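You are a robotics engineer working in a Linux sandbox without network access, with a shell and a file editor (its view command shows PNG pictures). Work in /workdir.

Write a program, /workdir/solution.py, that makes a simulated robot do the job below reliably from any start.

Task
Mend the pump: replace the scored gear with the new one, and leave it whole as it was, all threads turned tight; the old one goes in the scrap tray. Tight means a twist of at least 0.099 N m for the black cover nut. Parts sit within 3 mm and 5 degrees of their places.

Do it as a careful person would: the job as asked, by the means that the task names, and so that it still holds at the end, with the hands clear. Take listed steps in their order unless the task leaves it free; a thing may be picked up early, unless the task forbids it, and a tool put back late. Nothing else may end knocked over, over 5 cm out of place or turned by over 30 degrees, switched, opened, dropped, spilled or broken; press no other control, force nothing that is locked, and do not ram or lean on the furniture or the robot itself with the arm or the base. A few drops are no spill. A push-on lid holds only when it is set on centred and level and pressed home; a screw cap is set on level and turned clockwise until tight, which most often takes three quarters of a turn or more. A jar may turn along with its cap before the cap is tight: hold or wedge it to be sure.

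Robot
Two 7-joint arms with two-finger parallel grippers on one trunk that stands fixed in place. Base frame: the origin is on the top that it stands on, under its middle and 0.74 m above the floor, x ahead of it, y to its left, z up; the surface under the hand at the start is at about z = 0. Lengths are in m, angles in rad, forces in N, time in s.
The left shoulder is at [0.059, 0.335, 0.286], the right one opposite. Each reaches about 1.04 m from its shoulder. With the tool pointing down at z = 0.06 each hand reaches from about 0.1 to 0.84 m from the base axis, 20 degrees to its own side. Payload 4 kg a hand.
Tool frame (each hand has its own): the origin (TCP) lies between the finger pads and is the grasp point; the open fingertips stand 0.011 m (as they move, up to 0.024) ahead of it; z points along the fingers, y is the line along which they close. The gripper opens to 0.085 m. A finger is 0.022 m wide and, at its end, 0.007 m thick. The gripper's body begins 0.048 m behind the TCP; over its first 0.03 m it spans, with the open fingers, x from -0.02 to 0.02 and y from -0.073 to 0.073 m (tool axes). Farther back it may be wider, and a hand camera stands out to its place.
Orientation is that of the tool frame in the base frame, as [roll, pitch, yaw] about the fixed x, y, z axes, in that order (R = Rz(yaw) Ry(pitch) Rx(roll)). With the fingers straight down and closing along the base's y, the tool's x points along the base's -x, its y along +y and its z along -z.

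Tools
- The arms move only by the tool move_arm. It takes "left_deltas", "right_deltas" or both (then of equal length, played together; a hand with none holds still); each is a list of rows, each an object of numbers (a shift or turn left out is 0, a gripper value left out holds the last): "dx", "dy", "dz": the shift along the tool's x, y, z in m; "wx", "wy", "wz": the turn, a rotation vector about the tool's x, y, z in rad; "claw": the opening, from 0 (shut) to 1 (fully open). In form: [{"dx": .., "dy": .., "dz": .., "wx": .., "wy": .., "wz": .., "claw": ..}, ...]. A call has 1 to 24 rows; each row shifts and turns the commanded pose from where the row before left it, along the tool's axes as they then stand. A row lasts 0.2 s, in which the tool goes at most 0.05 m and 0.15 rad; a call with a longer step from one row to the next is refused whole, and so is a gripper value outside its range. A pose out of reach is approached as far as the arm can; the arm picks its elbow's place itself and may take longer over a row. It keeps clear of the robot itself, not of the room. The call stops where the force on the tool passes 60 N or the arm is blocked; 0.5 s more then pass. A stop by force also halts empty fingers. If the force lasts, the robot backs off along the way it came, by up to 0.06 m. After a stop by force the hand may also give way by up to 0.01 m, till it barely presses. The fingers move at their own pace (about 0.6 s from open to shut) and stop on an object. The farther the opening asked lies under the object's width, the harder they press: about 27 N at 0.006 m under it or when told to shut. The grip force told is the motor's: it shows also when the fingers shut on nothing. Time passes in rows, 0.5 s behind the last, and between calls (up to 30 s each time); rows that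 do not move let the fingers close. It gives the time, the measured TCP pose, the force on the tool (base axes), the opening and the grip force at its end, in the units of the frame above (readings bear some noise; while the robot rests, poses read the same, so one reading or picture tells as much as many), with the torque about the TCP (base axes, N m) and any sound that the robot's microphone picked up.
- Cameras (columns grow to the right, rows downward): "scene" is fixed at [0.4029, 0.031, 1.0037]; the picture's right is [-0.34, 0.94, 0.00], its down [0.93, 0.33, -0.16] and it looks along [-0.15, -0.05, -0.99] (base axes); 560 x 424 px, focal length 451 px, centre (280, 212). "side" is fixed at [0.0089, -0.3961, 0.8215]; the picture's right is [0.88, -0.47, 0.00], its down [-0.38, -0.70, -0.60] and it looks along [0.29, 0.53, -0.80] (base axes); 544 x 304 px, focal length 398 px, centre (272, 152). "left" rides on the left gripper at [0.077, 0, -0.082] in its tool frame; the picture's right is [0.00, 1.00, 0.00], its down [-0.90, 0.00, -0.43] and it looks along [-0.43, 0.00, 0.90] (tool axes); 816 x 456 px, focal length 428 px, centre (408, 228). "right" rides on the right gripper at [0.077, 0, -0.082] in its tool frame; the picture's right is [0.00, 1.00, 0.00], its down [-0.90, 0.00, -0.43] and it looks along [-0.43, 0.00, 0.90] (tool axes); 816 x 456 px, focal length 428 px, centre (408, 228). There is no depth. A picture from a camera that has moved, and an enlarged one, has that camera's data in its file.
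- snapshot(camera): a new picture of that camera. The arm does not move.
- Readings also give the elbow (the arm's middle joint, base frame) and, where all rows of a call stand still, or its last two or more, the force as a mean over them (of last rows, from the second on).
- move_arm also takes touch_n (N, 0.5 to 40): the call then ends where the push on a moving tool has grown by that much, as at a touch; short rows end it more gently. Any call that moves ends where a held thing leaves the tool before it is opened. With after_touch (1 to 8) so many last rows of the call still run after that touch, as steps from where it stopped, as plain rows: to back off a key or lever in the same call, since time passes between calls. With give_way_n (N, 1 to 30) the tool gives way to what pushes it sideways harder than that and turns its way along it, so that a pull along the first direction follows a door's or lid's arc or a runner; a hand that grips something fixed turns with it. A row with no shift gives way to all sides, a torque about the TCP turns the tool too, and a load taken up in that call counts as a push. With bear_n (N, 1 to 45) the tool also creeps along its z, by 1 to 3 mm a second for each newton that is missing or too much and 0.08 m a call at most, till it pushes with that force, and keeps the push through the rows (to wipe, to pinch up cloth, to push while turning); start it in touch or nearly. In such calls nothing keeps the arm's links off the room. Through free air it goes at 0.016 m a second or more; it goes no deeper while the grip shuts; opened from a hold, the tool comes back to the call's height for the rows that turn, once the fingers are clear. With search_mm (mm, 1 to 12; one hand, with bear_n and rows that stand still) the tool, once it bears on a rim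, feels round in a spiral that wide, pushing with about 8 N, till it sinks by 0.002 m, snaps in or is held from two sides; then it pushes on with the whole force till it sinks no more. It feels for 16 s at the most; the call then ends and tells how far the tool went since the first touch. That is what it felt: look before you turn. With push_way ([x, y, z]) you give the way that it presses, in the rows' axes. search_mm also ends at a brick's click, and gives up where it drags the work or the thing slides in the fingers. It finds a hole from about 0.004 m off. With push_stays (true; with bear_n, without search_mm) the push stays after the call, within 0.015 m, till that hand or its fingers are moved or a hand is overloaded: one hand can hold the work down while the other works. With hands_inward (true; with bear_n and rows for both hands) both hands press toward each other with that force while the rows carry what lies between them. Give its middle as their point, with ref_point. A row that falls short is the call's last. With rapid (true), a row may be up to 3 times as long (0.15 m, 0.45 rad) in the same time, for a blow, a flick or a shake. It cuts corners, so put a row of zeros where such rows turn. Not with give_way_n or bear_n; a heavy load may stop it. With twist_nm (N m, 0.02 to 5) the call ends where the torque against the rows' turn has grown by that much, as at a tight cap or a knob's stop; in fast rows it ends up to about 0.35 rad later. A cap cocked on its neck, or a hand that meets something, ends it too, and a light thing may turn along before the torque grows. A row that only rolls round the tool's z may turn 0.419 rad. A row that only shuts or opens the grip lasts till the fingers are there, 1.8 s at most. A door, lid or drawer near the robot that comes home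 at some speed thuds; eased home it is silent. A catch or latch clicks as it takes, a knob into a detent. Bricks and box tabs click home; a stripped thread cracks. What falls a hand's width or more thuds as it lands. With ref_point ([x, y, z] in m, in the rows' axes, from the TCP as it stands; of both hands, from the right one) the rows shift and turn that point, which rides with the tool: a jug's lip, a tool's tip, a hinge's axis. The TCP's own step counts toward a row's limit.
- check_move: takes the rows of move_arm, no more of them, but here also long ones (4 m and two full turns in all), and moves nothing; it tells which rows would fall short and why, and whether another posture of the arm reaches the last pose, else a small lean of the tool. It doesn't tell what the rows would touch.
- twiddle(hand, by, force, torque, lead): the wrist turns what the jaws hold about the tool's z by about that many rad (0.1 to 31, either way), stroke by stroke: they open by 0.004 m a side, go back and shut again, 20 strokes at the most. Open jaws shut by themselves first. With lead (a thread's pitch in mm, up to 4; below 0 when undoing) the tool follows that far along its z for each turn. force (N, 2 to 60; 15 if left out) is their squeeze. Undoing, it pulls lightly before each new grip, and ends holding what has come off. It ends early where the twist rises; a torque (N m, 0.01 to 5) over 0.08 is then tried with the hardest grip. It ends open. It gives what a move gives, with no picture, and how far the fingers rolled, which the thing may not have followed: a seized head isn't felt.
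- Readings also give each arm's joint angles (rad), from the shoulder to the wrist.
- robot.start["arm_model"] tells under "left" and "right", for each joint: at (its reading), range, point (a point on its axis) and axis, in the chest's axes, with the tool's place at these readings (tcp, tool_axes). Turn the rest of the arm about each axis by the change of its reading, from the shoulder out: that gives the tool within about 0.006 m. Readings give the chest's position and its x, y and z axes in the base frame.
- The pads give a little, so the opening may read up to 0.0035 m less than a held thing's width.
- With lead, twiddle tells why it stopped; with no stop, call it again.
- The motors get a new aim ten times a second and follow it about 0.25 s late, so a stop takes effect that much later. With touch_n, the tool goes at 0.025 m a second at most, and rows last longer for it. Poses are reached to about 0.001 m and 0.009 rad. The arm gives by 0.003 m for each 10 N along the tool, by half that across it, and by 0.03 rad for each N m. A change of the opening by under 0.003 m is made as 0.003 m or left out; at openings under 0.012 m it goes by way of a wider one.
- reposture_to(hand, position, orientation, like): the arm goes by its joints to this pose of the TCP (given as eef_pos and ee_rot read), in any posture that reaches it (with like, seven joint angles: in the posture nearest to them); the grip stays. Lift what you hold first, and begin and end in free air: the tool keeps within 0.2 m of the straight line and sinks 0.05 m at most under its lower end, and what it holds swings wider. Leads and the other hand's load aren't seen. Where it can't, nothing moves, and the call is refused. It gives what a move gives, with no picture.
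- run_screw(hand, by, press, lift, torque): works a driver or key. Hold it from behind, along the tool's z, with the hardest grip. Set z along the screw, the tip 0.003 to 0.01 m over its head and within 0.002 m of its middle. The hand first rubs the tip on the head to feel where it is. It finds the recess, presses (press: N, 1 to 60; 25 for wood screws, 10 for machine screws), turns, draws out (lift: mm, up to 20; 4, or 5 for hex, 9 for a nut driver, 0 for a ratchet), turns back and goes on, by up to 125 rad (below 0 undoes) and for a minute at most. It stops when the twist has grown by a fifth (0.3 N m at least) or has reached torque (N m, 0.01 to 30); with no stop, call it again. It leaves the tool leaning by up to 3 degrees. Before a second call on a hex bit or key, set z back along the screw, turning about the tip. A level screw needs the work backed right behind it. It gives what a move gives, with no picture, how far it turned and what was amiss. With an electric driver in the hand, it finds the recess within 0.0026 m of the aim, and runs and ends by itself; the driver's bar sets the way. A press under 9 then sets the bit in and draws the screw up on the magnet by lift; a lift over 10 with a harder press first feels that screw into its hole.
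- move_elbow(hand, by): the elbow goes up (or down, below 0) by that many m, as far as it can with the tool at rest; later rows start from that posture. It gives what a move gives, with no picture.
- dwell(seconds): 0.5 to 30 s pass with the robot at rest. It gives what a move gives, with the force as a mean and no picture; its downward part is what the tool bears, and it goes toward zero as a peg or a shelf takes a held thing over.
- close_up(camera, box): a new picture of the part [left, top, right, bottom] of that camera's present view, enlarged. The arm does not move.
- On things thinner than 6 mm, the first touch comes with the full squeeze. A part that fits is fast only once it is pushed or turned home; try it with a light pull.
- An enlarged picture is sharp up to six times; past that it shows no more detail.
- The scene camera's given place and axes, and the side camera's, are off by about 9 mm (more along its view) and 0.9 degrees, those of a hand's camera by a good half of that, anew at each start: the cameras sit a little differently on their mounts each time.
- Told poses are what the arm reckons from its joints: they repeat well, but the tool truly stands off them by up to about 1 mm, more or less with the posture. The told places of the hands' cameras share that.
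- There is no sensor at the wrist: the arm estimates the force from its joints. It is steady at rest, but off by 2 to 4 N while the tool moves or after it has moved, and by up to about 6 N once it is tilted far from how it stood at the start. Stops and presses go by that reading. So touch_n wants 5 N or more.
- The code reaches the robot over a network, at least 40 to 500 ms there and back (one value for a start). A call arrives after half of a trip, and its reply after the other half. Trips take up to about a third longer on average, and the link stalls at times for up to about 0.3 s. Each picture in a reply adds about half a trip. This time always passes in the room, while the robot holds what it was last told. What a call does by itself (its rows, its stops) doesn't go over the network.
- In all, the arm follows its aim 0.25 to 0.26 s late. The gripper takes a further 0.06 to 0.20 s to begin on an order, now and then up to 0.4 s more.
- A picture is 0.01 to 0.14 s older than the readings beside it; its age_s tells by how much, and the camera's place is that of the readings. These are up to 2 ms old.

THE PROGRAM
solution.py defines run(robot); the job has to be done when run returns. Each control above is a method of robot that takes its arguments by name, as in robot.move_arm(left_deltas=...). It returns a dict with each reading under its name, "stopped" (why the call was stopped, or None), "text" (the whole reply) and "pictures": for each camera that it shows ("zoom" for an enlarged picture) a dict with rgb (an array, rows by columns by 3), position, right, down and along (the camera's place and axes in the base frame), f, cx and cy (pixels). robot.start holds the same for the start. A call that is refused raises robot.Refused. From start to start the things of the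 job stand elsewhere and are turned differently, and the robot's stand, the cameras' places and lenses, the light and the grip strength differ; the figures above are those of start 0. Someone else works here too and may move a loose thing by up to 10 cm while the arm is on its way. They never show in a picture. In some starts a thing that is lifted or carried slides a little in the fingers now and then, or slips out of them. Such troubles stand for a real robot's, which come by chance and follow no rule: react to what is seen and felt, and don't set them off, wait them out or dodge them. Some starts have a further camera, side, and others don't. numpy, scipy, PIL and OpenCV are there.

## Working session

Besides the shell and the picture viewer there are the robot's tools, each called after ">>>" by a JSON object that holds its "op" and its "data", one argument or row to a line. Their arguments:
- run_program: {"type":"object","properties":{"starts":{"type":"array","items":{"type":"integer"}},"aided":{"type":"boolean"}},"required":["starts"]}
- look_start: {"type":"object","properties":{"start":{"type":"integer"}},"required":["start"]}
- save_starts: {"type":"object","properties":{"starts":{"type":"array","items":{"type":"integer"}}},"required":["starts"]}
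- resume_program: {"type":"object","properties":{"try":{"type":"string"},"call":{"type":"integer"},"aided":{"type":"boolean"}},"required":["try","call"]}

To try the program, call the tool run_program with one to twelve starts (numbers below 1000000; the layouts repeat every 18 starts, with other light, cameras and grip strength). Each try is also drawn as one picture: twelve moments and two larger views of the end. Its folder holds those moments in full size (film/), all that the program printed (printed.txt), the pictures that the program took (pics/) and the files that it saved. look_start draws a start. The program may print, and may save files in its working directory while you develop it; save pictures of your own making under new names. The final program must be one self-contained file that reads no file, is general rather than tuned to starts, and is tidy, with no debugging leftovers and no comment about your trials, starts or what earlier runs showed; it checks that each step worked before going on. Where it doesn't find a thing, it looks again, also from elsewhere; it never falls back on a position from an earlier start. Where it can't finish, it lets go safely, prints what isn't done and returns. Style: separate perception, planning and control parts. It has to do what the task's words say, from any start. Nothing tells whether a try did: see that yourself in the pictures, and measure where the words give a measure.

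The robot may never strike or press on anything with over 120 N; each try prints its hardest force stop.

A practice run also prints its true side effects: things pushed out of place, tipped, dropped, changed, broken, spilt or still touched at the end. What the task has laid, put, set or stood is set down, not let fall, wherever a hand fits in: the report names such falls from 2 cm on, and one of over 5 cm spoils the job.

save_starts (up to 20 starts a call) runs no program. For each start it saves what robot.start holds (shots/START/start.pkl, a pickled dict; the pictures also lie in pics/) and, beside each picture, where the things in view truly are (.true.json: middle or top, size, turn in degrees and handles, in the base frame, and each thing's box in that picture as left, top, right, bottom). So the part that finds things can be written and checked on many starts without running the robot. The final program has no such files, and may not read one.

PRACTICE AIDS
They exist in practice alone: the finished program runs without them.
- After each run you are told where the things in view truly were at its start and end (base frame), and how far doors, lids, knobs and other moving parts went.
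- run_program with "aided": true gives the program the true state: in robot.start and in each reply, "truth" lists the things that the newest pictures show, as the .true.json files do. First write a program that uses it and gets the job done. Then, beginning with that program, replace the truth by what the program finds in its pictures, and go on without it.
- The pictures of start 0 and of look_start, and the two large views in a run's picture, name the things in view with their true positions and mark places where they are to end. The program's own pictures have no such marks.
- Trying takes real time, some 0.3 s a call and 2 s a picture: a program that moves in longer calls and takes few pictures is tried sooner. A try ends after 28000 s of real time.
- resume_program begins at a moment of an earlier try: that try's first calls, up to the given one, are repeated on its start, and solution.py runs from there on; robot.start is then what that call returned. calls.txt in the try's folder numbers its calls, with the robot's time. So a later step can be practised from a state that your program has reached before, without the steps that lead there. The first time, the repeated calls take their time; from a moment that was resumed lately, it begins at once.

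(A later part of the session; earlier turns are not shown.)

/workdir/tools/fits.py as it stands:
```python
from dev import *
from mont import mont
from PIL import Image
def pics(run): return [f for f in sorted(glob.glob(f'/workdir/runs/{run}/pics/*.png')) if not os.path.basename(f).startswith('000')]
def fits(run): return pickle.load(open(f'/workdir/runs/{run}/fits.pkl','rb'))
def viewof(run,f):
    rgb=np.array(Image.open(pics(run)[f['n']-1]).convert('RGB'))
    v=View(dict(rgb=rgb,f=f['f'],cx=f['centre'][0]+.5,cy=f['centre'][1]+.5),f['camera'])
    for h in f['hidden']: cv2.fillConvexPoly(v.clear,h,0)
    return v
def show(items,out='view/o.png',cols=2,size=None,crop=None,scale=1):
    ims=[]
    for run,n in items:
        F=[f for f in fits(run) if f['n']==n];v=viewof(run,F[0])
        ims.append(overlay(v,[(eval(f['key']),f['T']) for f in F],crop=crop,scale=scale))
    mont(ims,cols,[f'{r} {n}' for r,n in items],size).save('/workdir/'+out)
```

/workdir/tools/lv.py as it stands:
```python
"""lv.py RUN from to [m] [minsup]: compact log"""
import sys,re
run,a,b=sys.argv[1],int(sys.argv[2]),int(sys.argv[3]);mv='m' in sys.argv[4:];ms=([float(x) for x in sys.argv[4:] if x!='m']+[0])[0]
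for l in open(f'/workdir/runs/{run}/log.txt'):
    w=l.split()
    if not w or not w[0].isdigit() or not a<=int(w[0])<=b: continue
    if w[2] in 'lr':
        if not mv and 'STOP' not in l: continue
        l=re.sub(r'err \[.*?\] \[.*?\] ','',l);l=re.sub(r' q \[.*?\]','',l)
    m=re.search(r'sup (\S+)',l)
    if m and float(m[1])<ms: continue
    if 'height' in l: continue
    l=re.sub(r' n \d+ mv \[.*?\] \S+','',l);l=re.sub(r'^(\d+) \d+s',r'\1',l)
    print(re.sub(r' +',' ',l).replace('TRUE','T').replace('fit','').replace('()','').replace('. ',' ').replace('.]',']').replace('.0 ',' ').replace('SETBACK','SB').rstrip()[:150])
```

```bash
cd /workdir && cat src/f_control.py
```

```text
# ======================================================================================
# Control
# ======================================================================================

WIDEST = 0.085
ROLL_STEP = 0.24
FLIP = pose(turn=math.pi * X)


class Arm:
    """One arm with its hand and camera.

    The robot takes steps from the pose that it was last told, so that pose is tracked as `aim`.
    """

    def __init__(self, robot, name):
        self.robot, self.name = robot, name
        self.reach = Reach(robot.start, name)
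        self.load, self.strength = None, 0.0
        self.read(robot.start)
        self.aim = self.pose
        self.camera = Camera(self, robot.start["pictures"][name])
        self.rest = self.reach.untwisted((0.42, self.reach.side * max(0.4, abs(self.pose[1, 3])), 0.44))

    def read(self, reply):
        keys = ("eef_pos", "ee_rot", "width", "finger_force", "elbow", "joint angles")
        position, angles, self.opening, self.squeeze, elbow, joints = (reply[f"{self.name}_{key}"] for key in keys)
        self.pose = pose(position, Rotation.from_euler("xyz", angles).as_rotvec()) @ FLIP
        self.elbow, self.wrist_flipped = np.array(elbow), joints[5] < 0

    def call(self, control, **arguments):
        try:
            reply = getattr(self.robot, control)(**arguments)
        except self.robot.Refused as why:
            self.aim = self.pose
            raise Setback(f"the robot refused {control}: {why}") from why
        self.read(reply)
        return reply

    def play(self, steps, **options):
        """Runs through steps, each a pose of the hand or an opening of the jaws; tells why it stopped early."""
        stopped = None
        while steps and not stopped:
            rows = []
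            for step in steps[:24]:
                if np.ndim(step):
                    move = FLIP @ inverse(self.aim) @ step @ FLIP
                    values = map(float, (*move[:3, 3], *turn_of(move)))
                    rows.append(dict(zip(("dx", "dy", "dz", "wx", "wy", "wz"), values)))
                    self.aim = step
                else:
                    rows.append({"claw": float(step / WIDEST)})
            stopped = self.call("move_arm", **{f"{self.name}_deltas": rows}, **options)["stopped"]
            steps = steps[24:]
        if stopped:
            self.aim = self.pose
        if self.load and (self.opening < self.load.grip.width - 4 * MM or "left the tool" in (stopped or "")):
            part, self.load = self.load, None
            raise Slip(part)
        return stopped

    def run(self, steps, **options):
        """Runs through steps that nothing should stop."""
        stopped = self.play(steps, **options)
        if stopped:
            raise Setback(f"the {self.name} arm {stopped}")

    def way_to(self, target, pace=0.04):
        """Steps to a pose, which make up for most of what the hand is now off its aim."""
        self.aim = blend(self.aim, self.pose, 0.6)
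        return self.reach.path(self.aim, target, pace)

    def go(self, target, pace=0.04):
        self.run(self.way_to(target, pace) + [target])
        distance, angle = apart(self.pose, target)
        if distance > 6 * MM or angle > 0.06:
            self.aim = self.pose
            if target[2, 3] > CARRY_HEIGHT + self.lowest() - 1 * MM:
                self.reach.bar(target)
            raise Setback(f"the {self.name} hand did not get where it was sent")

    def feel(self, target, force, pace=5 * MM):
        """Goes toward a pose until it meets this force; tells whether it did."""
        return bool(self.play(self.way_to(target, pace), touch_n=force))

    def slide(self, rise, force, pace=5 * MM):
        """Goes straight up or down until it meets this force; tells whether it did."""
        return bool(self.play(self.reach.path(self.aim, shifted(self.aim, rise * Z), pace), touch_n=force))

    def set_jaws(self, opening):
        self.run([opening])

    def lowest(self):
        """How far the fingertips or the load reach below the grasp point."""
        hanging = -carry(self.load.place, self.load.outline(0))[:, 2].min() if self.load else 0
        return max(hanging, 0.025)

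    def rise(self):
        """Goes straight up to where it clears everything on the bench."""
        height = CARRY_HEIGHT + self.lowest()
        if self.pose[2, 3] < height - 5 * MM:
            self.run(self.reach.path(self.aim, at_height(self.aim, height), 0.025))

    def travel(self, target):
        """Goes over everything on the bench to a pose, or to above it if it is low."""
        self.rise()
        if self.wrist_flipped:
            self.unwind()
        self.go(at_height(target, max(target[2, 3], CARRY_HEIGHT + self.lowest())))
        self.lift_elbow()

    def lift_elbow(self):
        if self.reach.swing(self.pose, self.elbow) > 0.1 and abs(self.reach.twist(self.pose)) < 2.2:
            with contextlib.suppress(Setback):
                self.call("move_elbow", hand=self.name, by=0.3)

    def unwind(self):
        """Goes to the rest pose and takes the posture that all later moves assume."""
        raised = upright((0.4, self.pose[1, 3], 0.42), yaw_of(self.pose))
        self.run([blend(self.aim, raised, share) for share in np.linspace(0, 1, 13)[1:]])
        angles = Rotation.from_matrix((self.rest @ FLIP)[:3, :3]).as_euler("xyz")
        self.call("reposture_to", hand=self.name, position=self.rest[:3, 3].tolist(), orientation=angles.tolist(),
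                  like=self.reach.elbow_up(self.rest))
        self.aim = self.pose
        self.lift_elbow()

    def shut(self, part, opening=0.0, first=()):
        """Shuts the jaws on a part that they stand round, after some last steps."""
        self.run([*first, opening])
        if abs(self.opening - part.grip.width) > 2.5 * MM:
            raise Setback(f"the jaws did not close on the {part.name}")
        if opening == 0:
            self.strength = self.squeeze

    def screw(self, nut, angle):
        """Steps that turn the hand about a nut, following its thread."""
        count = math.ceil(abs(angle) / ROLL_STEP)
        axis = inverse(self.pose) @ nut.pose
        return [self.aim @ axis @ along_thread(angle * k / count) @ inverse(axis) for k in range(1, count + 1)]

    def wind_to(self, hand, opening):
        """Opens the jaws and rolls the wrist round what they stand over, to this pose."""
        self.aim = blend(self.aim, self.pose, 0.6)
        turn = self.reach.twist(hand) - self.reach.twist(self.aim)
        count = max(1, math.ceil(abs(turn) / ROLL_STEP))
        unturned = hand @ pose(turn=-turn * Z)
        steps = [blend(self.aim, unturned, k / count) @ pose(turn=turn * k / count * Z) for k in range(1, count + 1)]
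        self.run([opening, *steps, hand], rapid=True)

    def twiddle(self, angle, torque):
        """Turns a nut clockwise by about this angle; tells whether it met this torque. It ends open."""
        stopped = self.call("twiddle", hand=self.name, by=angle, lead=PITCH, torque=torque)["stopped"]
        self.aim = self.pose
        return "torque asked for" in (stopped or "")


class Hands:
    """Picks parts up and puts them in place with either arm, looking before and after each move that matters."""

    def __init__(self, robot, scene, planner):
        self.scene, self.planner = scene, planner
        self.arms = [Arm(robot, "left"), Arm(robot, "right")]

    def use(self, arm):
        """Makes this the arm at work; the other one rests."""
        if arm is not self.arm:
            self.arm.travel(self.arm.rest)
            self.arm = arm

    def get_ready(self):
        for self.arm in self.arms:
            self.arm.unwind()
        for arm in reversed(self.arms):
            self.use(arm)
            self.calibrate(arm)

    def calibrate(self, arm):
        for x, y in ((0.34, 0.08), (0.3, 0.0), (0.38, 0.14)):
            arm.travel(arm.reach.untwisted((x, arm.reach.side * y, 0.3)))
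            arm.set_jaws(WIDEST)
            view = arm.camera.view()
            arm.camera.balance(view)
            arm.camera.find_pads(view)
            pictures = [arm.camera.view_pads((side,)) for side in (0, 1)]
            arm.set_jaws(NUT_GRIP.opening)
            if arm.camera.fit_mount(pictures + [arm.camera.view_pads((0, 1))]):
                return
        raise Trouble(f"the {arm.name} camera does not show the finger pads")

    def search(self, *things):
        """Looks for things from high above, from one place after another, and maps the bench."""
        arm, scene = self.arm, self.scene
        searches, views = [Search(scene, thing) for thing in things], []
        arm.rise()
        arm.set_jaws(WIDEST)
        for lookout in arm.reach.lookouts():
            arm.travel(lookout)
            views.append(arm.camera.view())
            scene.survey(views[-1])
            searches = [search for search in searches if not search.finds(arm.camera, views[-1])]
            if not searches:
                arm.set_jaws(NUT_GRIP.opening)
                for view in (*views, arm.camera.view()):
                    scene.survey(view)
                return
        raise Trouble(f"the {searches[0].thing.name} is nowhere to be seen")

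    def reach_for(self, part, seat=None, twist=0.0):
        """Brings open jaws round a part; gives the pose for the hand to shut in."""
        arm, hand = self.planner.grasp(sorted(self.arms, key=lambda arm: arm is not self.arm), part, seat, twist)
        self.use(arm)
        arm.rise()
        arm.set_jaws(part.grip.opening)
        arm.travel(hand)
        self.scene.confirm(arm.camera, part.host, part)
        _, hand = self.planner.grasp([arm], part, seat, twist)
        if apart(arm.pose, hand)[1] > 20 * DEG:
            arm.travel(hand)
        grasp = inverse(part.pose) @ hand
        top = PUMP_TOP * MM if self.scene.under(part.pose[:3, 3]) is self.scene.pump else 0
        arm.go(approach(hand, max(top, part.corners(0)[:, 2].max()) + 0.031), pace=0.02)
        self.scene.confirm(arm.camera, part)
        if arm.feel(part.pose @ grasp, 8):
            raise Setback(f"the fingers met something on their way to the {part.name}")
        return part.pose @ grasp

    def pick_up(self, part, seat):
        """Takes a part, unless it is held already, and draws it clear of the pump if it is in or on it."""
        if self.arm.load is not part:
            hand = self.reach_for(part, seat)
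            self.arm.shut(part, first=self.arm.way_to(hand))
            self.take_hold(part)
            if part.pose[2, 3] > TRAY_RIM * MM and self.arm.slide((PUMP_TOP + 3) * MM - part.pose[2, 3], 25):
                self.let_go(*part.likely)
                raise Setback(f"the {part.name} does not come out")

    def take(self, part, seat):
        """Picks a part up; one that has fallen over is first rolled back onto its foot."""
        for _ in range(ATTEMPTS):
            if not part.fallen:
                return self.pick_up(part, seat)
            self.pick_up(part, self.planner.parking_seat(part))
            self.lay_down()
            self.search(part)
        raise Trouble(f"the {part.name} can't be stood up")

    def take_hold(self, part):
        part.likely = part.pose, part.host
        self.scene.move(part, part.pose, self.arm)
        self.arm.load = part

    def goal(self, seat):
        """The pose that the held part is to take on its seat."""
        part = self.arm.load
        goal = self.planner.goal(self.arm, part, inverse(part.place), seat)
        if goal is None:
            raise Setback(f"there is no place within reach for the {part.name}")
        return goal

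    def hover(self, seat):
        """Carries the held part to above its seat and sees that this is there and free; gives the part's goal."""
        arm, part, scene = self.arm, self.arm.load, self.scene
        goal = self.goal(seat)
        for _ in range(ATTEMPTS):
            arm.travel(goal @ inverse(part.place))
            if seat.host:
                scene.look_at_load(arm)
                scene.confirm(arm.camera, seat.host)
            else:
                scene.bench.update(arm.camera.view(), goal[:3, 3], (part.shape.radius + 25) * MM)
                seat = self.planner.still_free(part, seat)
            last, goal = goal, self.goal(seat)
            if apart(last, goal)[0] < 8 * MM and apart(last, goal)[1] < 45 * DEG:
                return goal
        raise Setback(f"no place stays free for the {part.name}")

    def set_down(self, seat):
        """Lowers the held part until it rests on its seat; gives its pose there."""
        arm, part = self.arm, self.arm.load
        goal = self.hover(seat)
        part.likely = goal, seat.host
        mouth = shifted(goal, seat.depth * Z)
        arm.go(shifted(mouth, (16 if seat.host else 22) * MM * Z) @ inverse(part.place), pace=0.015)
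        self.scene.look_at_load(arm)
        met = False
        if seat.depth:
            self.line_up(mouth)
        else:
            met = arm.feel(shifted(goal, 4 * MM * Z) @ inverse(part.place), 8)
        for height, pace in ((4 * MM, 3 * MM), (-2.5 * MM, 1.5 * MM)):
            drop = part.pose[2, 3] - goal[2, 3] - height
            met = met or (drop > 1 * MM and arm.slide(-drop, 7, pace))
        if part.pose[2, 3] - goal[2, 3] > 2 * MM:
            raise Setback(f"the {part.name} stopped short of its place")
        return goal

    def line_up(self, mouth):
        """Brings the held part down to just above a pose, in short steps that each put its miss right."""
        arm, part = self.arm, self.arm.load
        for gap in (10, 7, 5, 4, 3, 2.5, 2):
            arm.go(shifted(mouth, gap * MM * Z) @ inverse(part.place))
            miss = inverse(mouth) @ part.pose
            if gap <= 5 and length(miss[:2, 3]) < 0.35 * MM and length(turn_of(miss)) < 0.012:
                return

    def let_go(self, resting, host):
        part, self.arm.load = self.arm.load, None
        self.scene.move(part, resting, host)
        self.arm.set_jaws(part.grip.opening)
        self.arm.rise()

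    def lay_down(self):
        """Lays the held part on the mat by touch, however it sits in the fingers."""
        arm, part = self.arm, self.arm.load
        goal = self.hover(self.planner.parking_seat(part))
        arm.go(shifted(goal, 22 * MM * Z) @ inverse(part.place), pace=0.015)
        arm.slide(-24 * MM, 7, 2 * MM)
        self.let_go(goal, None)

    def deliver(self, part, seat):
        """Takes a part to its seat, lets go of it and sees that it is there."""
        self.take(part, seat)
        self.let_go(self.set_down(seat), seat.host)
        self.scene.confirm(self.arm.camera, part.host, part)

    def recover(self, setback, afresh):
        """Gets the hand clear after a setback and finds what is missing. To begin afresh, it lays its load down."""
        arm, scene = self.arm, self.scene
        if isinstance(setback, Slip):
            scene.move(setback.thing, *setback.thing.likely)
        if not arm.load and arm.squeeze > 5:
            arm.set_jaws(np.clip(arm.opening + 8 * MM, NUT_GRIP.opening, WIDEST))
        arm.rise()
        lost = [setback.thing] if isinstance(setback, Missing) else [scene.pump, scene.tray] if afresh else []
        if lost and arm.load:
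            lost.append(arm.load)
            self.lay_down()
        if lost:
            self.search(*lost)
```

```bash
cd /workdir && python tools/lv.py 026_start102 125 215 m | cut -c1-170
```

```text
125 l move 2 (256.2 9.6 108.9) y-179.3 t0.2 w 12.8 ff 37 F [-1 0 -1]
126 l move 18 (256.2 8.7 110.1) y60.8 t0.3 w 12.8 ff 37 F [2 1 2]
127 l move 20 (255.7 9.1 109.6) y-179.5 t0.1 w 20 ff 0 F [0 0 0]
128 #42 pump(True) (293.7 52.3 1.0) y0.1 t0.2 sup 0.91
128 #42 nut (255.8 9.5 83.1) y-119.3 t0 sup 0.85
129 l move 2 (255.7 9.9 109.3) y-179.4 t0.2 w 12.8 ff 37 F [-1 0 0]
130 l move 18 (255.9 9 110.6) y60.8 t0.3 w 12.8 ff 36 F [0 1 2]
131 l move 20 (255.5 9 109.5) y-179.6 t0.2 w 20 ff 0 F [ 0 0 -2]
132 #43 pump(True) (293.5 52.5 0.9) y0.1 t0.1 sup 0.91
132 #43 nut (255.7 9.6 83.8) y120.6 t0 sup 0.84
133 l move 2 (256 9.8 110.7) y-179.5 t0.3 w 12.8 ff 37 F [0 3 0]
134 l move 18 (255.7 8.6 111.9) y60.4 t0.4 w 12.8 ff 37 F [-1 2 5]
135 l move 20 (255.7 8.2 110.2) y-179.5 t0.1 w 20 ff 0 F [0 1 0]
136 #44 pump(True) (293.7 52.5 0.8) y0.1 t0 sup 0.93
136 #44 nut (255.8 9.5 84.6) y0.5 t0 sup 0.81
137 l move 2 (255.7 9.6 111.4) y-179.4 t0.1 w 12.8 ff 37 F [-1 3 0]
138 l move 18 (256 8 111.7) y60.9 t0.4 w 12.8 ff 37 F [-1 1 3]
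139 l move 4 tou 8 (255.6 9.6 117.7) y60.6 t0.3 w 12.8 ff 37 F [ 0 1 -1]
140 l move 2 (255.6 9.2 146.5) y60.6 t0.4 w 12.8 ff 37 F [ 0 2 -1]
141 l move 16 (446.2 160.9 145.7) y-59.3 t0.4 w 12.8 ff 37 F [1 1 0]
143 l move 8 (447.1 162 47.6) y-59.7 t0.5 w 12.8 ff 37 F [1 1 0]
144 #46 nut (447.8 160.7 22.1) y120 t1.3 sup 0.55
145 l move 4 tou 8 (447.9 161.2 30.0) y-59.8 t1.7 w 12.8 ff 36 F [ 0 1 -1]
146 l move 5 tou 7 (447.7 161.4 28.2) y-59.8 t1.8 w 12.8 ff 37 F [0 0 0] STOP stopped in row 4 (left hand): the force on the tool changed by as much a
146 SB the second nut stopped short of its place
147 l move 5 (447.5 162.5 147.6) y-59.8 t1.8 w 12.8 ff 37 F [-1 1 -1]
147 STEP 2 taking off the second nut
148 l move 9 (448.4 161.2 145.8) y-119 t1.9 w 12.8 ff 37 F [ 0 1 -2]
150 l move 8 (448.6 161.7 47.2) y-119.4 t1.5 w 12.8 ff 37 F [ 0 0 -1]
151 #48 nut (448.2 160.9 21.8) y60.8 t0.4 sup 0.56
152 l move 4 tou 8 (448.8 161.7 29.4) y-120.3 t1.2 w 12.8 ff 37 F [ 1 0 -1]
153 l move 5 tou 7 (448.3 162 28.1) y-120.3 t1.3 w 12.8 ff 37 F [0 1 0] STOP stopped in row 4 (left hand): the force on the tool changed by as much as
153 SB the second nut stopped short of its place
154 l move 5 (448.6 161.5 147.4) y-120.4 t1.2 w 12.8 ff 37 F [0 2 0]
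154 STEP 2 taking off the second nut
155 l move 9 (447.8 161.7 145.6) y-59.9 t1.5 w 12.8 ff 37 F [0 0 0]
157 l move 8 (447.7 162 46.8) y-60 t1 w 12.8 ff 36 F [0 1 1]
158 #50 nut (448.3 161 21.3) y119.8 t1 sup 0.56
159 l move 4 tou 8 (447.6 161.4 29.5) y-60 t1.8 w 12.8 ff 37 F [-2 0 -1]
160 l move 5 tou 7 (447.6 161.6 28.2) y-60 t1.8 w 12.8 ff 37 F [-1 1 0] STOP stopped in row 4 (left hand): the force on the tool changed by as much as
160 SB the second nut stopped short of its place
161 l move 5 (448.4 161.4 146.7) y-60 t1.7 w 12.8 ff 37 F [ 0 1 -1]
162 l move 9 (448.1 160.7 146.7) y-119.7 t2.2 w 12.8 ff 37 F [-1 0 -2]
164 l move 8 (448.3 161.8 47.0) y-119.6 t1.8 w 12.8 ff 37 F [ 0 1 -1]
165 l move 12 tou 7 (448.2 161.4 28.0) y-119.6 t1.8 w 12.8 ff 37 F [0 1 0] STOP stopped in row 12 (left hand): the force on the tool changed by as muc
166 l move 1 (448.2 161.4 27.9) y-119.6 t1.8 w 20 ff 0 F [0 1 0]
167 l move 5 (447.5 161.4 146.5) y-119.7 t1.7 w 20 ff 0 F [-1 1 0]
168 l move 1 (447.7 161.3 146.0) y-119.7 t1.7 w 85.1 ff 0 F [-1 1 0]
169 l move 12 (330 -0.7 359.6) y-179.7 t25.5 w 84.8 ff 0 F [0 2 0]
171 #53 pump(True) (293 49.9 1.0) y-0.1 t0.3 sup 0.97
172 #54 tray (315 -150.2 0.0) y101 t0 sup 0.56
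173 loose#55 nut (268.6 -3.4 94.8) y94.6 t90.8 sup 0.43
174 loose#56 nut (331.1 7.4 75.7) y60.2 t0 sup 0.75
175 loose#57 nut (341.8 101.1 97.8) y-136.3 t92.4 sup 0.37
176 loose#58 nut (446.2 157.5 3.5) y60.4 t0 sup 0.76
177 l move 5 (399.8 130 360.2) y-179.7 t25.4 w 85.1 ff 0 F [-1 1 1]
179 #60 nut (447.6 159.5 -0.3) y60.5 t0.1 sup 0.85
180 l move 1 (399.6 129.5 360.1) y-179.8 t25.4 w 20.3 ff 0 F [-1 2 1]
181 STEP 2 taking off the second nut
182 l move 1 (399.6 129.5 360.1) y-179.8 t25.4 w 20.3 ff 0 F [-1 2 1]
183 l move 20 (448.8 158.4 146.2) y-59.7 t0.1 w 20.3 ff 0 F [-1 0 0]
184 #62 nut (448.4 161.5 0.0) y60.2 t0 sup 0.53
184 SB the second nut can't be got at
185 l move 1 (448.3 158.3 145.5) y-59.8 t0.2 w 85.1 ff 0 F [-1 0 0]
186 l move 20 (330 -0.6 360.3) y180 t25.2 w 85.1 ff 0 F [2 2 0]
188 loose#64 nut (330.9 7.5 76.3) y60.3 t0 sup 0.85
189 loose#65 nut (244.8 120.4 2.1) y-176.4 t90 sup 0.43
190 loose#66 nut (338.2 -15.3 85.3) y0 t180 sup 0.48
191 loose#67 nut (445.9 157.6 3.8) y0.6 t0 sup 0.81
192 l move 5 (400.1 130.6 360.0) y179.9 t25.5 w 85.1 ff 0 F [-1 1 0]
194 #69 nut (447.9 159.2 -1.1) y0.6 t0 sup 0.88
195 l move 1 (399.9 130.2 359.8) y179.9 t25.5 w 19.6 ff 0 F [-1 1 0]
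196 STEP 2 taking off the second nut
197 l move 1 (399.9 130.2 359.8) y179.9 t25.5 w 19.6 ff 0 F [-1 1 0]
198 l move 20 (447.8 160.1 145.6) y-59.2 t0.2 w 19.6 ff 0 F [-1 0 -2]
199 #71 nut (448.5 161.4 0.0) y-0.2 t0 sup 0.52
199 SB the second nut can't be got at
200 l move 1 (447.6 160 145.8) y-59.2 t0.1 w 85.1 ff 0 F [-1 0 -2]
201 l move 20 (330.3 -0.7 360.2) y-179.9 t25.6 w 85.1 ff 0 F [0 3 0]
203 loose#73 nut (330.7 7.9 76.6) y60.5 t0 sup 0.79
204 loose#74 nut (242.2 120.2 27.8) y0 t180 sup 0.38
205 loose#75 nut (346.6 -19.2 -7.7) y60 t0 sup 0.45
206 loose#76 nut (445.8 157.7 4.5) y59.9 t0 sup 0.72
207 l move 5 (400.1 130.5 360.2) y179.8 t25.4 w 85.1 ff 0 F [0 2 1]
209 #78 nut (447.7 159.3 -0.3) y60.4 t0.2 sup 0.87
210 l move 1 (400 130 360.0) y179.8 t25.4 w 20.3 ff 0 F [-1 2 1]
211 STEP 2 taking off the second nut
212 l move 1 (400 130.1 360.0) y179.8 t25.4 w 20.3 ff 0 F [-1 2 1]
213 l move 20 (448.2 159.8 146.3) y-59.4 t0.1 w 20.3 ff 0 F [0 2 0]
214 #80 nut (448.2 161.3 0.0) y60.3 t0 sup 0.49
215 l move 7 (449.1 161.5 41.4) y-59.5 t0.1 w 20.3 ff 0 F [ 0 1 -1]
```

```bash
cd /workdir && cat src/e_planning.py
```

```text
# ======================================================================================
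# Planning
# ======================================================================================
# A hand's frame lies at the grasp point, with z up its wrist and x toward its camera.

CARRY_HEIGHT = (PUMP_TOP + 15) * MM
STROKE = 240 * DEG


@dataclass(frozen=True)
class Seat:
    """Where a part is to go: at any of `places` on a host, or on the bare mat if there is none.

    The part slides the last `depth` (m) into a close fit. The wrist should end up twisted by `twist`.
    """
    host: Thing
    places: tuple
    depth: float = 0.0
    twist: float = 0.0


def turns_of(T, period):
    """A pose, turned about its own z by every multiple of an angle."""
    return [T @ pose(turn=yaw * Z) for yaw in np.arange(0, 2 * math.pi - 1e-6, period)]


def along_thread(angle):
    """How a nut moves when it is turned by this angle; anticlockwise undoes it."""
    return upright(angle / (2 * math.pi) * PITCH * MM * Z, angle)


def at_height(T, height):
    return shifted(T, (height - T[2, 3]) * Z)


def approach(hand, height):
    """Where a hand sets out at this height so as to come down with its pads on either side of what it grasps."""
    way = Z - hand[2, 1] * hand[:3, 1]
    return shifted(hand, way * (height - hand[2, 3]) / way[2])


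def hands_on(part, lean=0.0):
    """The poses in which a hand with this lean can shut on a part."""
    grip = part.grip
    if not part.fallen:
        return [part.pose @ upright(grip.tips, yaw) @ grip.leaning(lean) for yaw in grip.yaws]
    if tilt_of(part.pose) < 160 * DEG:
        ways = [side * part.pose[:3, 2] for side in (1, -1) if side * lean >= 0]
    else:
        ways = [T[:3, 0] for T in turns_of(part.pose, FLAT)]
    tips = (*carry(part.pose, grip.tips)[:2], part.shape.lowest(part.pose) + 0.14 * grip.width)
    return [upright(tips, math.atan2(y, x)) @ grip.leaning(lean) for x, y, _ in ways]


def hand_on_nut(reach, nut, twist):
    """The pose of the hand on a nut's flats that is nearest to this twist of the wrist."""
    return min(hands_on(nut), key=lambda hand: abs(reach.twist(hand) - twist))


def rolled(part, grasp):
    """The pose of a fallen part on the floor once the hand that holds it has rolled it toward upright."""
    lean = min(ROLL_LEANS) if inverse(grasp)[0, 2] > 0 else max(ROLL_LEANS)
    T = part.grip.leaning(lean) @ inverse(grasp)
    return shifted(T, max(-part.shape.lowest(T), 1 * MM) * Z)


def viewpoint(point, yaw, height):
    """A pose of the hand at this height from which its camera sees a point past whatever the hand holds."""
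    ahead = 0.077 - (height + 0.082 - point[2]) * math.tan(11 * DEG)
    return upright((*point[:2], height), yaw) @ pose(-ahead * X)


class Reach:
    """What one arm can reach, and the ways there."""

    NEAREST, FARTHEST, CLEAR_OF_OTHER, MOST_TWIST = 0.255, 0.715, 0.165, 150 * DEG

    def __init__(self, start, name):
        model = start["arm_model"][name]
        self.shoulder = np.add(model["point"][1], start["chest position"])
        self.wrist = length(np.subtract(model["tcp"], model["point"][5])) * Z
        self.side = math.copysign(1, self.shoulder[1])
        self.barred = [(self.shoulder * (1, -1, 1), self.CLEAR_OF_OTHER)]

    def bearing(self, hand):
        x, y, _ = carry(hand, self.wrist) - self.shoulder
        return math.atan2(y, x)

    def twist(self, hand):
        """How far the last joint is from the middle of its range when the elbow is up."""
        return wrap(yaw_of(hand) - self.bearing(hand))

    def allows(self, hand):
        """Whether the hand can take a pose, and come down to it from above."""
        wrists = [carry(T, self.wrist) for T in (hand, at_height(hand, CARRY_HEIGHT + 0.055))]
        return (tilt_of(hand) < MOST_LEAN and abs(self.twist(hand)) < self.MOST_TWIST
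                and all(self.NEAREST < length(wrist - self.shoulder) < self.FARTHEST for wrist in wrists)
                and all(length((wrists[0] - centre)[:2]) > radius for centre, radius in self.barred))

    def bar(self, hand):
        """Notes a pose in free air that the arm has turned out not to reach."""
        self.barred.append((carry(hand, self.wrist), 0.03))

    def untwisted(self, position):
        return upright(position, self.bearing(pose(position)))

    def lookouts(self):
        """Poses from which the camera looks straight down on the whole bench, each well apart from the last."""
        return [pose((x, self.side * y, 0.36), 0.445 * Y) @ pose(turn=math.pi * Z)
                for x, y in ((0.33, 0.0), (0.4, 0.13), (0.27, -0.07), (0.28, 0.11), (0.38, -0.03), (0.33, 0.14))]

    def elbow_up(self, hand):
        """Joint angles near those with which the arm holds an untwisted hand with its elbow up."""
        return [-self.side * self.bearing(hand), 0.3, 0.0, 1.3, 0.0, 1.5, 0.0]

    def swing(self, hand, elbow):
        """How far the elbow has swung out of the upright plane through shoulder and wrist."""
        return abs(carry(upright((0, 0, 0), -self.bearing(hand)), elbow - self.shoulder)[1])

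    def path(self, start, end, pace):
        """Poses along a straight line, at most `pace` apart; the wrist turns the way that its range allows."""
        first, last = (upright(T[:3, 3], yaw_of(T)) for T in (start, end))
        leans = inverse(first) @ start, inverse(last) @ end
        turn = self.twist(end) - self.twist(start) + wrap(self.bearing(end) - self.bearing(start))
        shift = end[:3, 3] - start[:3, 3]
        count = max(1, math.ceil(length(shift) / pace), math.ceil((abs(turn) + apart(*leans)[1]) / 0.14))
        return [upright(start[:3, 3] + share * shift, yaw_of(start) + share * turn) @ blend(*leans, share)
                for share in np.arange(1, count + 1) / count]


class Planner:
    """Chooses arms, grasps and places for the things of a scene."""

    def __init__(self, scene):
        self.scene = scene

    def is_clear(self, hand, part, host):
        """Whether a hand with open jaws, round a part that sits on this host, touches nothing else."""
        scene = self.scene
        if host is scene.pump:
            x, y, _ = (inverse(upright(hand[:3, 3], yaw_of(hand))) @ host.pose @ in_pump(DRIVE, PUMP_TOP))[:3, 3]
            return part.grip is not GEAR_GRIP or abs(x) > 27 * MM or abs(y) > 50 * MM
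        points = carry(hand, hand_points(part.grip.opening))
        if np.any(scene.bench.heights[scene.bench.cells(points)] > np.maximum(points[:, 2], 35 * MM)):
            return False
        return not any(other.shape.contains(carry(inverse(other.pose), points) / MM).any()
                       for other in scene.things if other is not part)

    def best_hand(self, arm, part, host, hands, twist):
        """Of these poses of the hand, the clear one within reach whose twist is nearest to this; or None."""
        hands = sorted(hands, key=lambda hand: abs(arm.reach.twist(hand) - twist))
        return next((hand for hand in hands if arm.reach.allows(hand) and self.is_clear(hand, part, host)), None)

    def goals(self, arm, part, grasp, seat):
        """The poses that would do for a part, in groups: the best group first."""
        places = [seat.host.pose @ place if seat.host else place for place in seat.places]
        if not part.fallen:
            yield from (turns_of(place, part.shape.period) for place in places)
            return
        for choosy, place in itertools.product((True, False), places):
            yield [T @ rolled(part, grasp) for T in turns_of(place, 20 * DEG)
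                   if not choosy or self.can_roll(arm, part, T)]

    def can_roll(self, arm, part, place):
        """Whether the hand can lean fully both ways at a place."""
        hands = (place @ part.grip.leaning(lean) for lean in (min(ROLL_LEANS), max(ROLL_LEANS)))
        return all(arm.reach.allows(hand) and self.is_clear(hand, part, None) for hand in hands)

    def goal(self, arm, part, grasp, seat):
        """The pose that an arm best takes a part to when it holds it in this way, or None."""
        for group in self.goals(arm, part, grasp, seat):
            hand = self.best_hand(arm, part, seat.host, [goal @ grasp for goal in group], seat.twist)
            if hand is not None:
                return hand @ inverse(grasp)
        return None

    def grasp(self, arms, part, seat=None, twist=0.0):
        """The first of these arms that can take a part and bring it to its seat, and its hand's pose on the part."""
        for lean, arm in itertools.product(part.grip.leans, arms):
            hand = self.best_hand(arm, part, part.host, hands_on(part, lean), twist)
            if hand is not None and (not seat or self.goal(arm, part, inverse(part.pose) @ hand, seat) is not None):
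                return arm, hand
        raise OutOfReach(part)

    def spare_room(self, part, reserved=()):
        """For every cell of the bench: how much more bare mat there is than a part and the fingers need."""
        scene = self.scene
        obstacles = [other.corners(0) for other in scene.parts if other is not part and other.host is None]
        outline = carry(upright((0, 0, 0), yaw_of(scene.pump.pose)), part.outline(0))
        return scene.bench.room(outline, [*obstacles, *reserved]) - (6 * MM if part is scene.cover else 20 * MM)

    def still_free(self, part, seat):
        """A seat on the mat without those places that have turned out to be taken."""
        room = self.spare_room(part)
        return Seat(None, tuple(place for place in seat.places if room[self.scene.bench.cells(place[:3, 3])] > 0))

    def parking_seat(self, part):
        """Places on the bare mat: those that are near the pump and have plenty of room first.

        The best place for the cover is kept free while that is still on the pump.
        """
        cover, reserved = self.scene.cover, []
        if part is not cover and cover.host is self.scene.pump:
            reserved = [carry(T, cover.outline(0)) for T in self.parking_seat(cover).places[:1]]
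        pump, places, room = self.scene.pump.pose, self.scene.bench.places, self.spare_room(part, reserved)
        plenty = 9 * MM if part is cover else 30 * MM if part.fallen else 16 * MM
        distance = np.linalg.norm(places[..., :2] - pump[:2, 3], axis=2)
        score = np.where((room > 3 * MM) & (places[..., 0] > 0.2), 1 + 6 * np.minimum(room, plenty) - distance, 0)
        return Seat(None, tuple(upright(places[cell], yaw_of(pump)) for cell in peaks(score, places, 0.03, 40)))

    def tray_seat(self):
        places = sorted(grid((0.025, 0.04), 0.025), key=length)
        return Seat(self.scene.tray, tuple(pose((*place, TRAY_FLOOR * MM)) for place in places))

    def gear_seat(self):
        """The idler's pocket, with the teeth turned so as to fit between those of the drive gear."""
        place = in_pump(IDLER, POCKET_FLOOR) @ pose(turn=(TOOTH / 2 - yaw_of(self.scene.drive.place)) * Z)
        return Seat(self.scene.pump, (place,), (BODY_TOP - POCKET_FLOOR) * MM)

    def cover_seat(self):
        return Seat(self.scene.pump, (in_pump((0, 0), BODY_TOP),), (PUMP_TOP - BODY_TOP) * MM)

    def nut_seat(self, stud):
        return Seat(self.scene.pump, (in_pump(stud, THREAD_TOP),), (STUD_TOP - THREAD_TOP) * MM, STROKE / 2)
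```

```bash
cd /workdir && ls runs/026_start102 | head -40 && cat tools/sh.py tools/hov.py && python tools/lv.py 026_start102 214 235 m | cut -c1-170
```

```text
calls.txt
film
film.png
fits.pkl
log.txt
pics
printed.txt
solution.py
state0.pkl
state1.pkl
state10.pkl
state11.pkl
state12.pkl
state13.pkl
state14.pkl
state2.pkl
state3.pkl
state4.pkl
state5.pkl
state6.pkl
state7.pkl
state8.pkl
state9.pkl
stateS146.pkl
stateS153.pkl
stateS160.pkl
stateS184.pkl
stateS199.pkl
stateS301.pkl
"""sh.py W H COLS run:n ... : best fit overlays, cropped"""
from fits import *
w,h,cols=map(int,sys.argv[1:4]);ims=[]
for a in sys.argv[4:]:
    run,n=a.split(':');n=int(n);f=max((f for f in fits(run) if f['n']==n),key=lambda f:f['s']);v=viewof(run,f);sh=eval(f['key'])
    px=v.project(carry(f['T'],sh.box()));sc=min(4,.8*min(w,h)/np.ptp(px,axis=0).max())
    v0=overlay(v,[(sh,f['T'])],scale=sc,crop=(w,h),gamma=.55);ims.append(v0)
mont(ims,cols,[a[-9:] for a in sys.argv[4:]]).save('/workdir/view/o.png')
"""hov.py RUN n1 n2 ..: n-th pictures taken by the program"""
from fits import *
run=sys.argv[1];P=pics(run)
mont([P[int(n)-1] for n in sys.argv[2:]],3,[os.path.basename(P[int(n)-1]) for n in sys.argv[2:]],(490,274)).save('/workdir/view/o.png')
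214 #80 nut (448.2 161.3 0.0) y60.3 t0 sup 0.49
215 l move 7 (449.1 161.5 41.4) y-59.5 t0.1 w 20.3 ff 0 F [ 0 1 -1]
216 #81 nut (448.1 162.7 0.0) y60 t0 sup 0.63
217 l move 3 tou 8 (447.6 162.6 27.1) y-59.9 t0.1 w 20.3 ff 0 F [0 1 0]
218 l move 2 (447.8 162.4 27.1) y-60.3 t0.2 w 13.1 ff 36 F [ 0 1 -1]
219 l move 5 (448.3 162.9 149.0) y-60.4 t0.2 w 12.8 ff 36 F [-1 2 -1]
220 l move 10 (200.9 -85.4 147.7) y-60.3 t0.3 w 12.8 ff 37 F [0 1 0]
222 l move 7 (433.5 -99.7 149.0) y-60.4 t0.3 w 12.8 ff 37 F [-1 1 -1]
224 l move 8 (431.9 -100.9 49.5) y-60.4 t0.3 w 12.8 ff 37 F [ 0 0 -1]
225 #84 nut (431.9 -100.6 22.3) y59.8 t1.2 sup 0.71
226 l move 4 tou 8 (432.9 -100.8 31.5) y-60.5 t1.2 w 12.8 ff 36 F [ 0 1 -2]
227 l move 5 tou 7 (432.7 -100.8 27.1) y-60.5 t1.2 w 12.8 ff 37 F [0 2 0] STOP stopped in row 5 (left hand): the force on the tool changed by as much 
228 l move 1 (432.7 -100.7 27.0) y-60.5 t1.2 w 20 ff 0 F [-1 2 0]
229 l move 5 (432.5 -100.1 146.2) y-60.5 t1.2 w 20 ff 0 F [ 0 1 -1]
230 #85 nut (432.9 -102.3 0.0) y59.6 t0 sup 0.62
230 STEP 3 taking off the third nut
231 l move 1 (432.6 -100.2 146.2) y-60.5 t1.2 w 20 ff 0 F [ 0 1 -1]
232 l move 17 (330.7 7.1 146.0) y-179.9 t0.3 w 20 ff 0 F [ 0 1 -1]
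233 #86 pump(True) (293.1 52.4 1.0) y0.1 t0.1 sup 0.94
234 #87 nut (331.4 9.6 77.2) y0.2 t0 sup 0.64
235 l move 2 (331 10.5 136.6) y-179.8 t0.2 w 20 ff 0 F [-1 1 -1]
```

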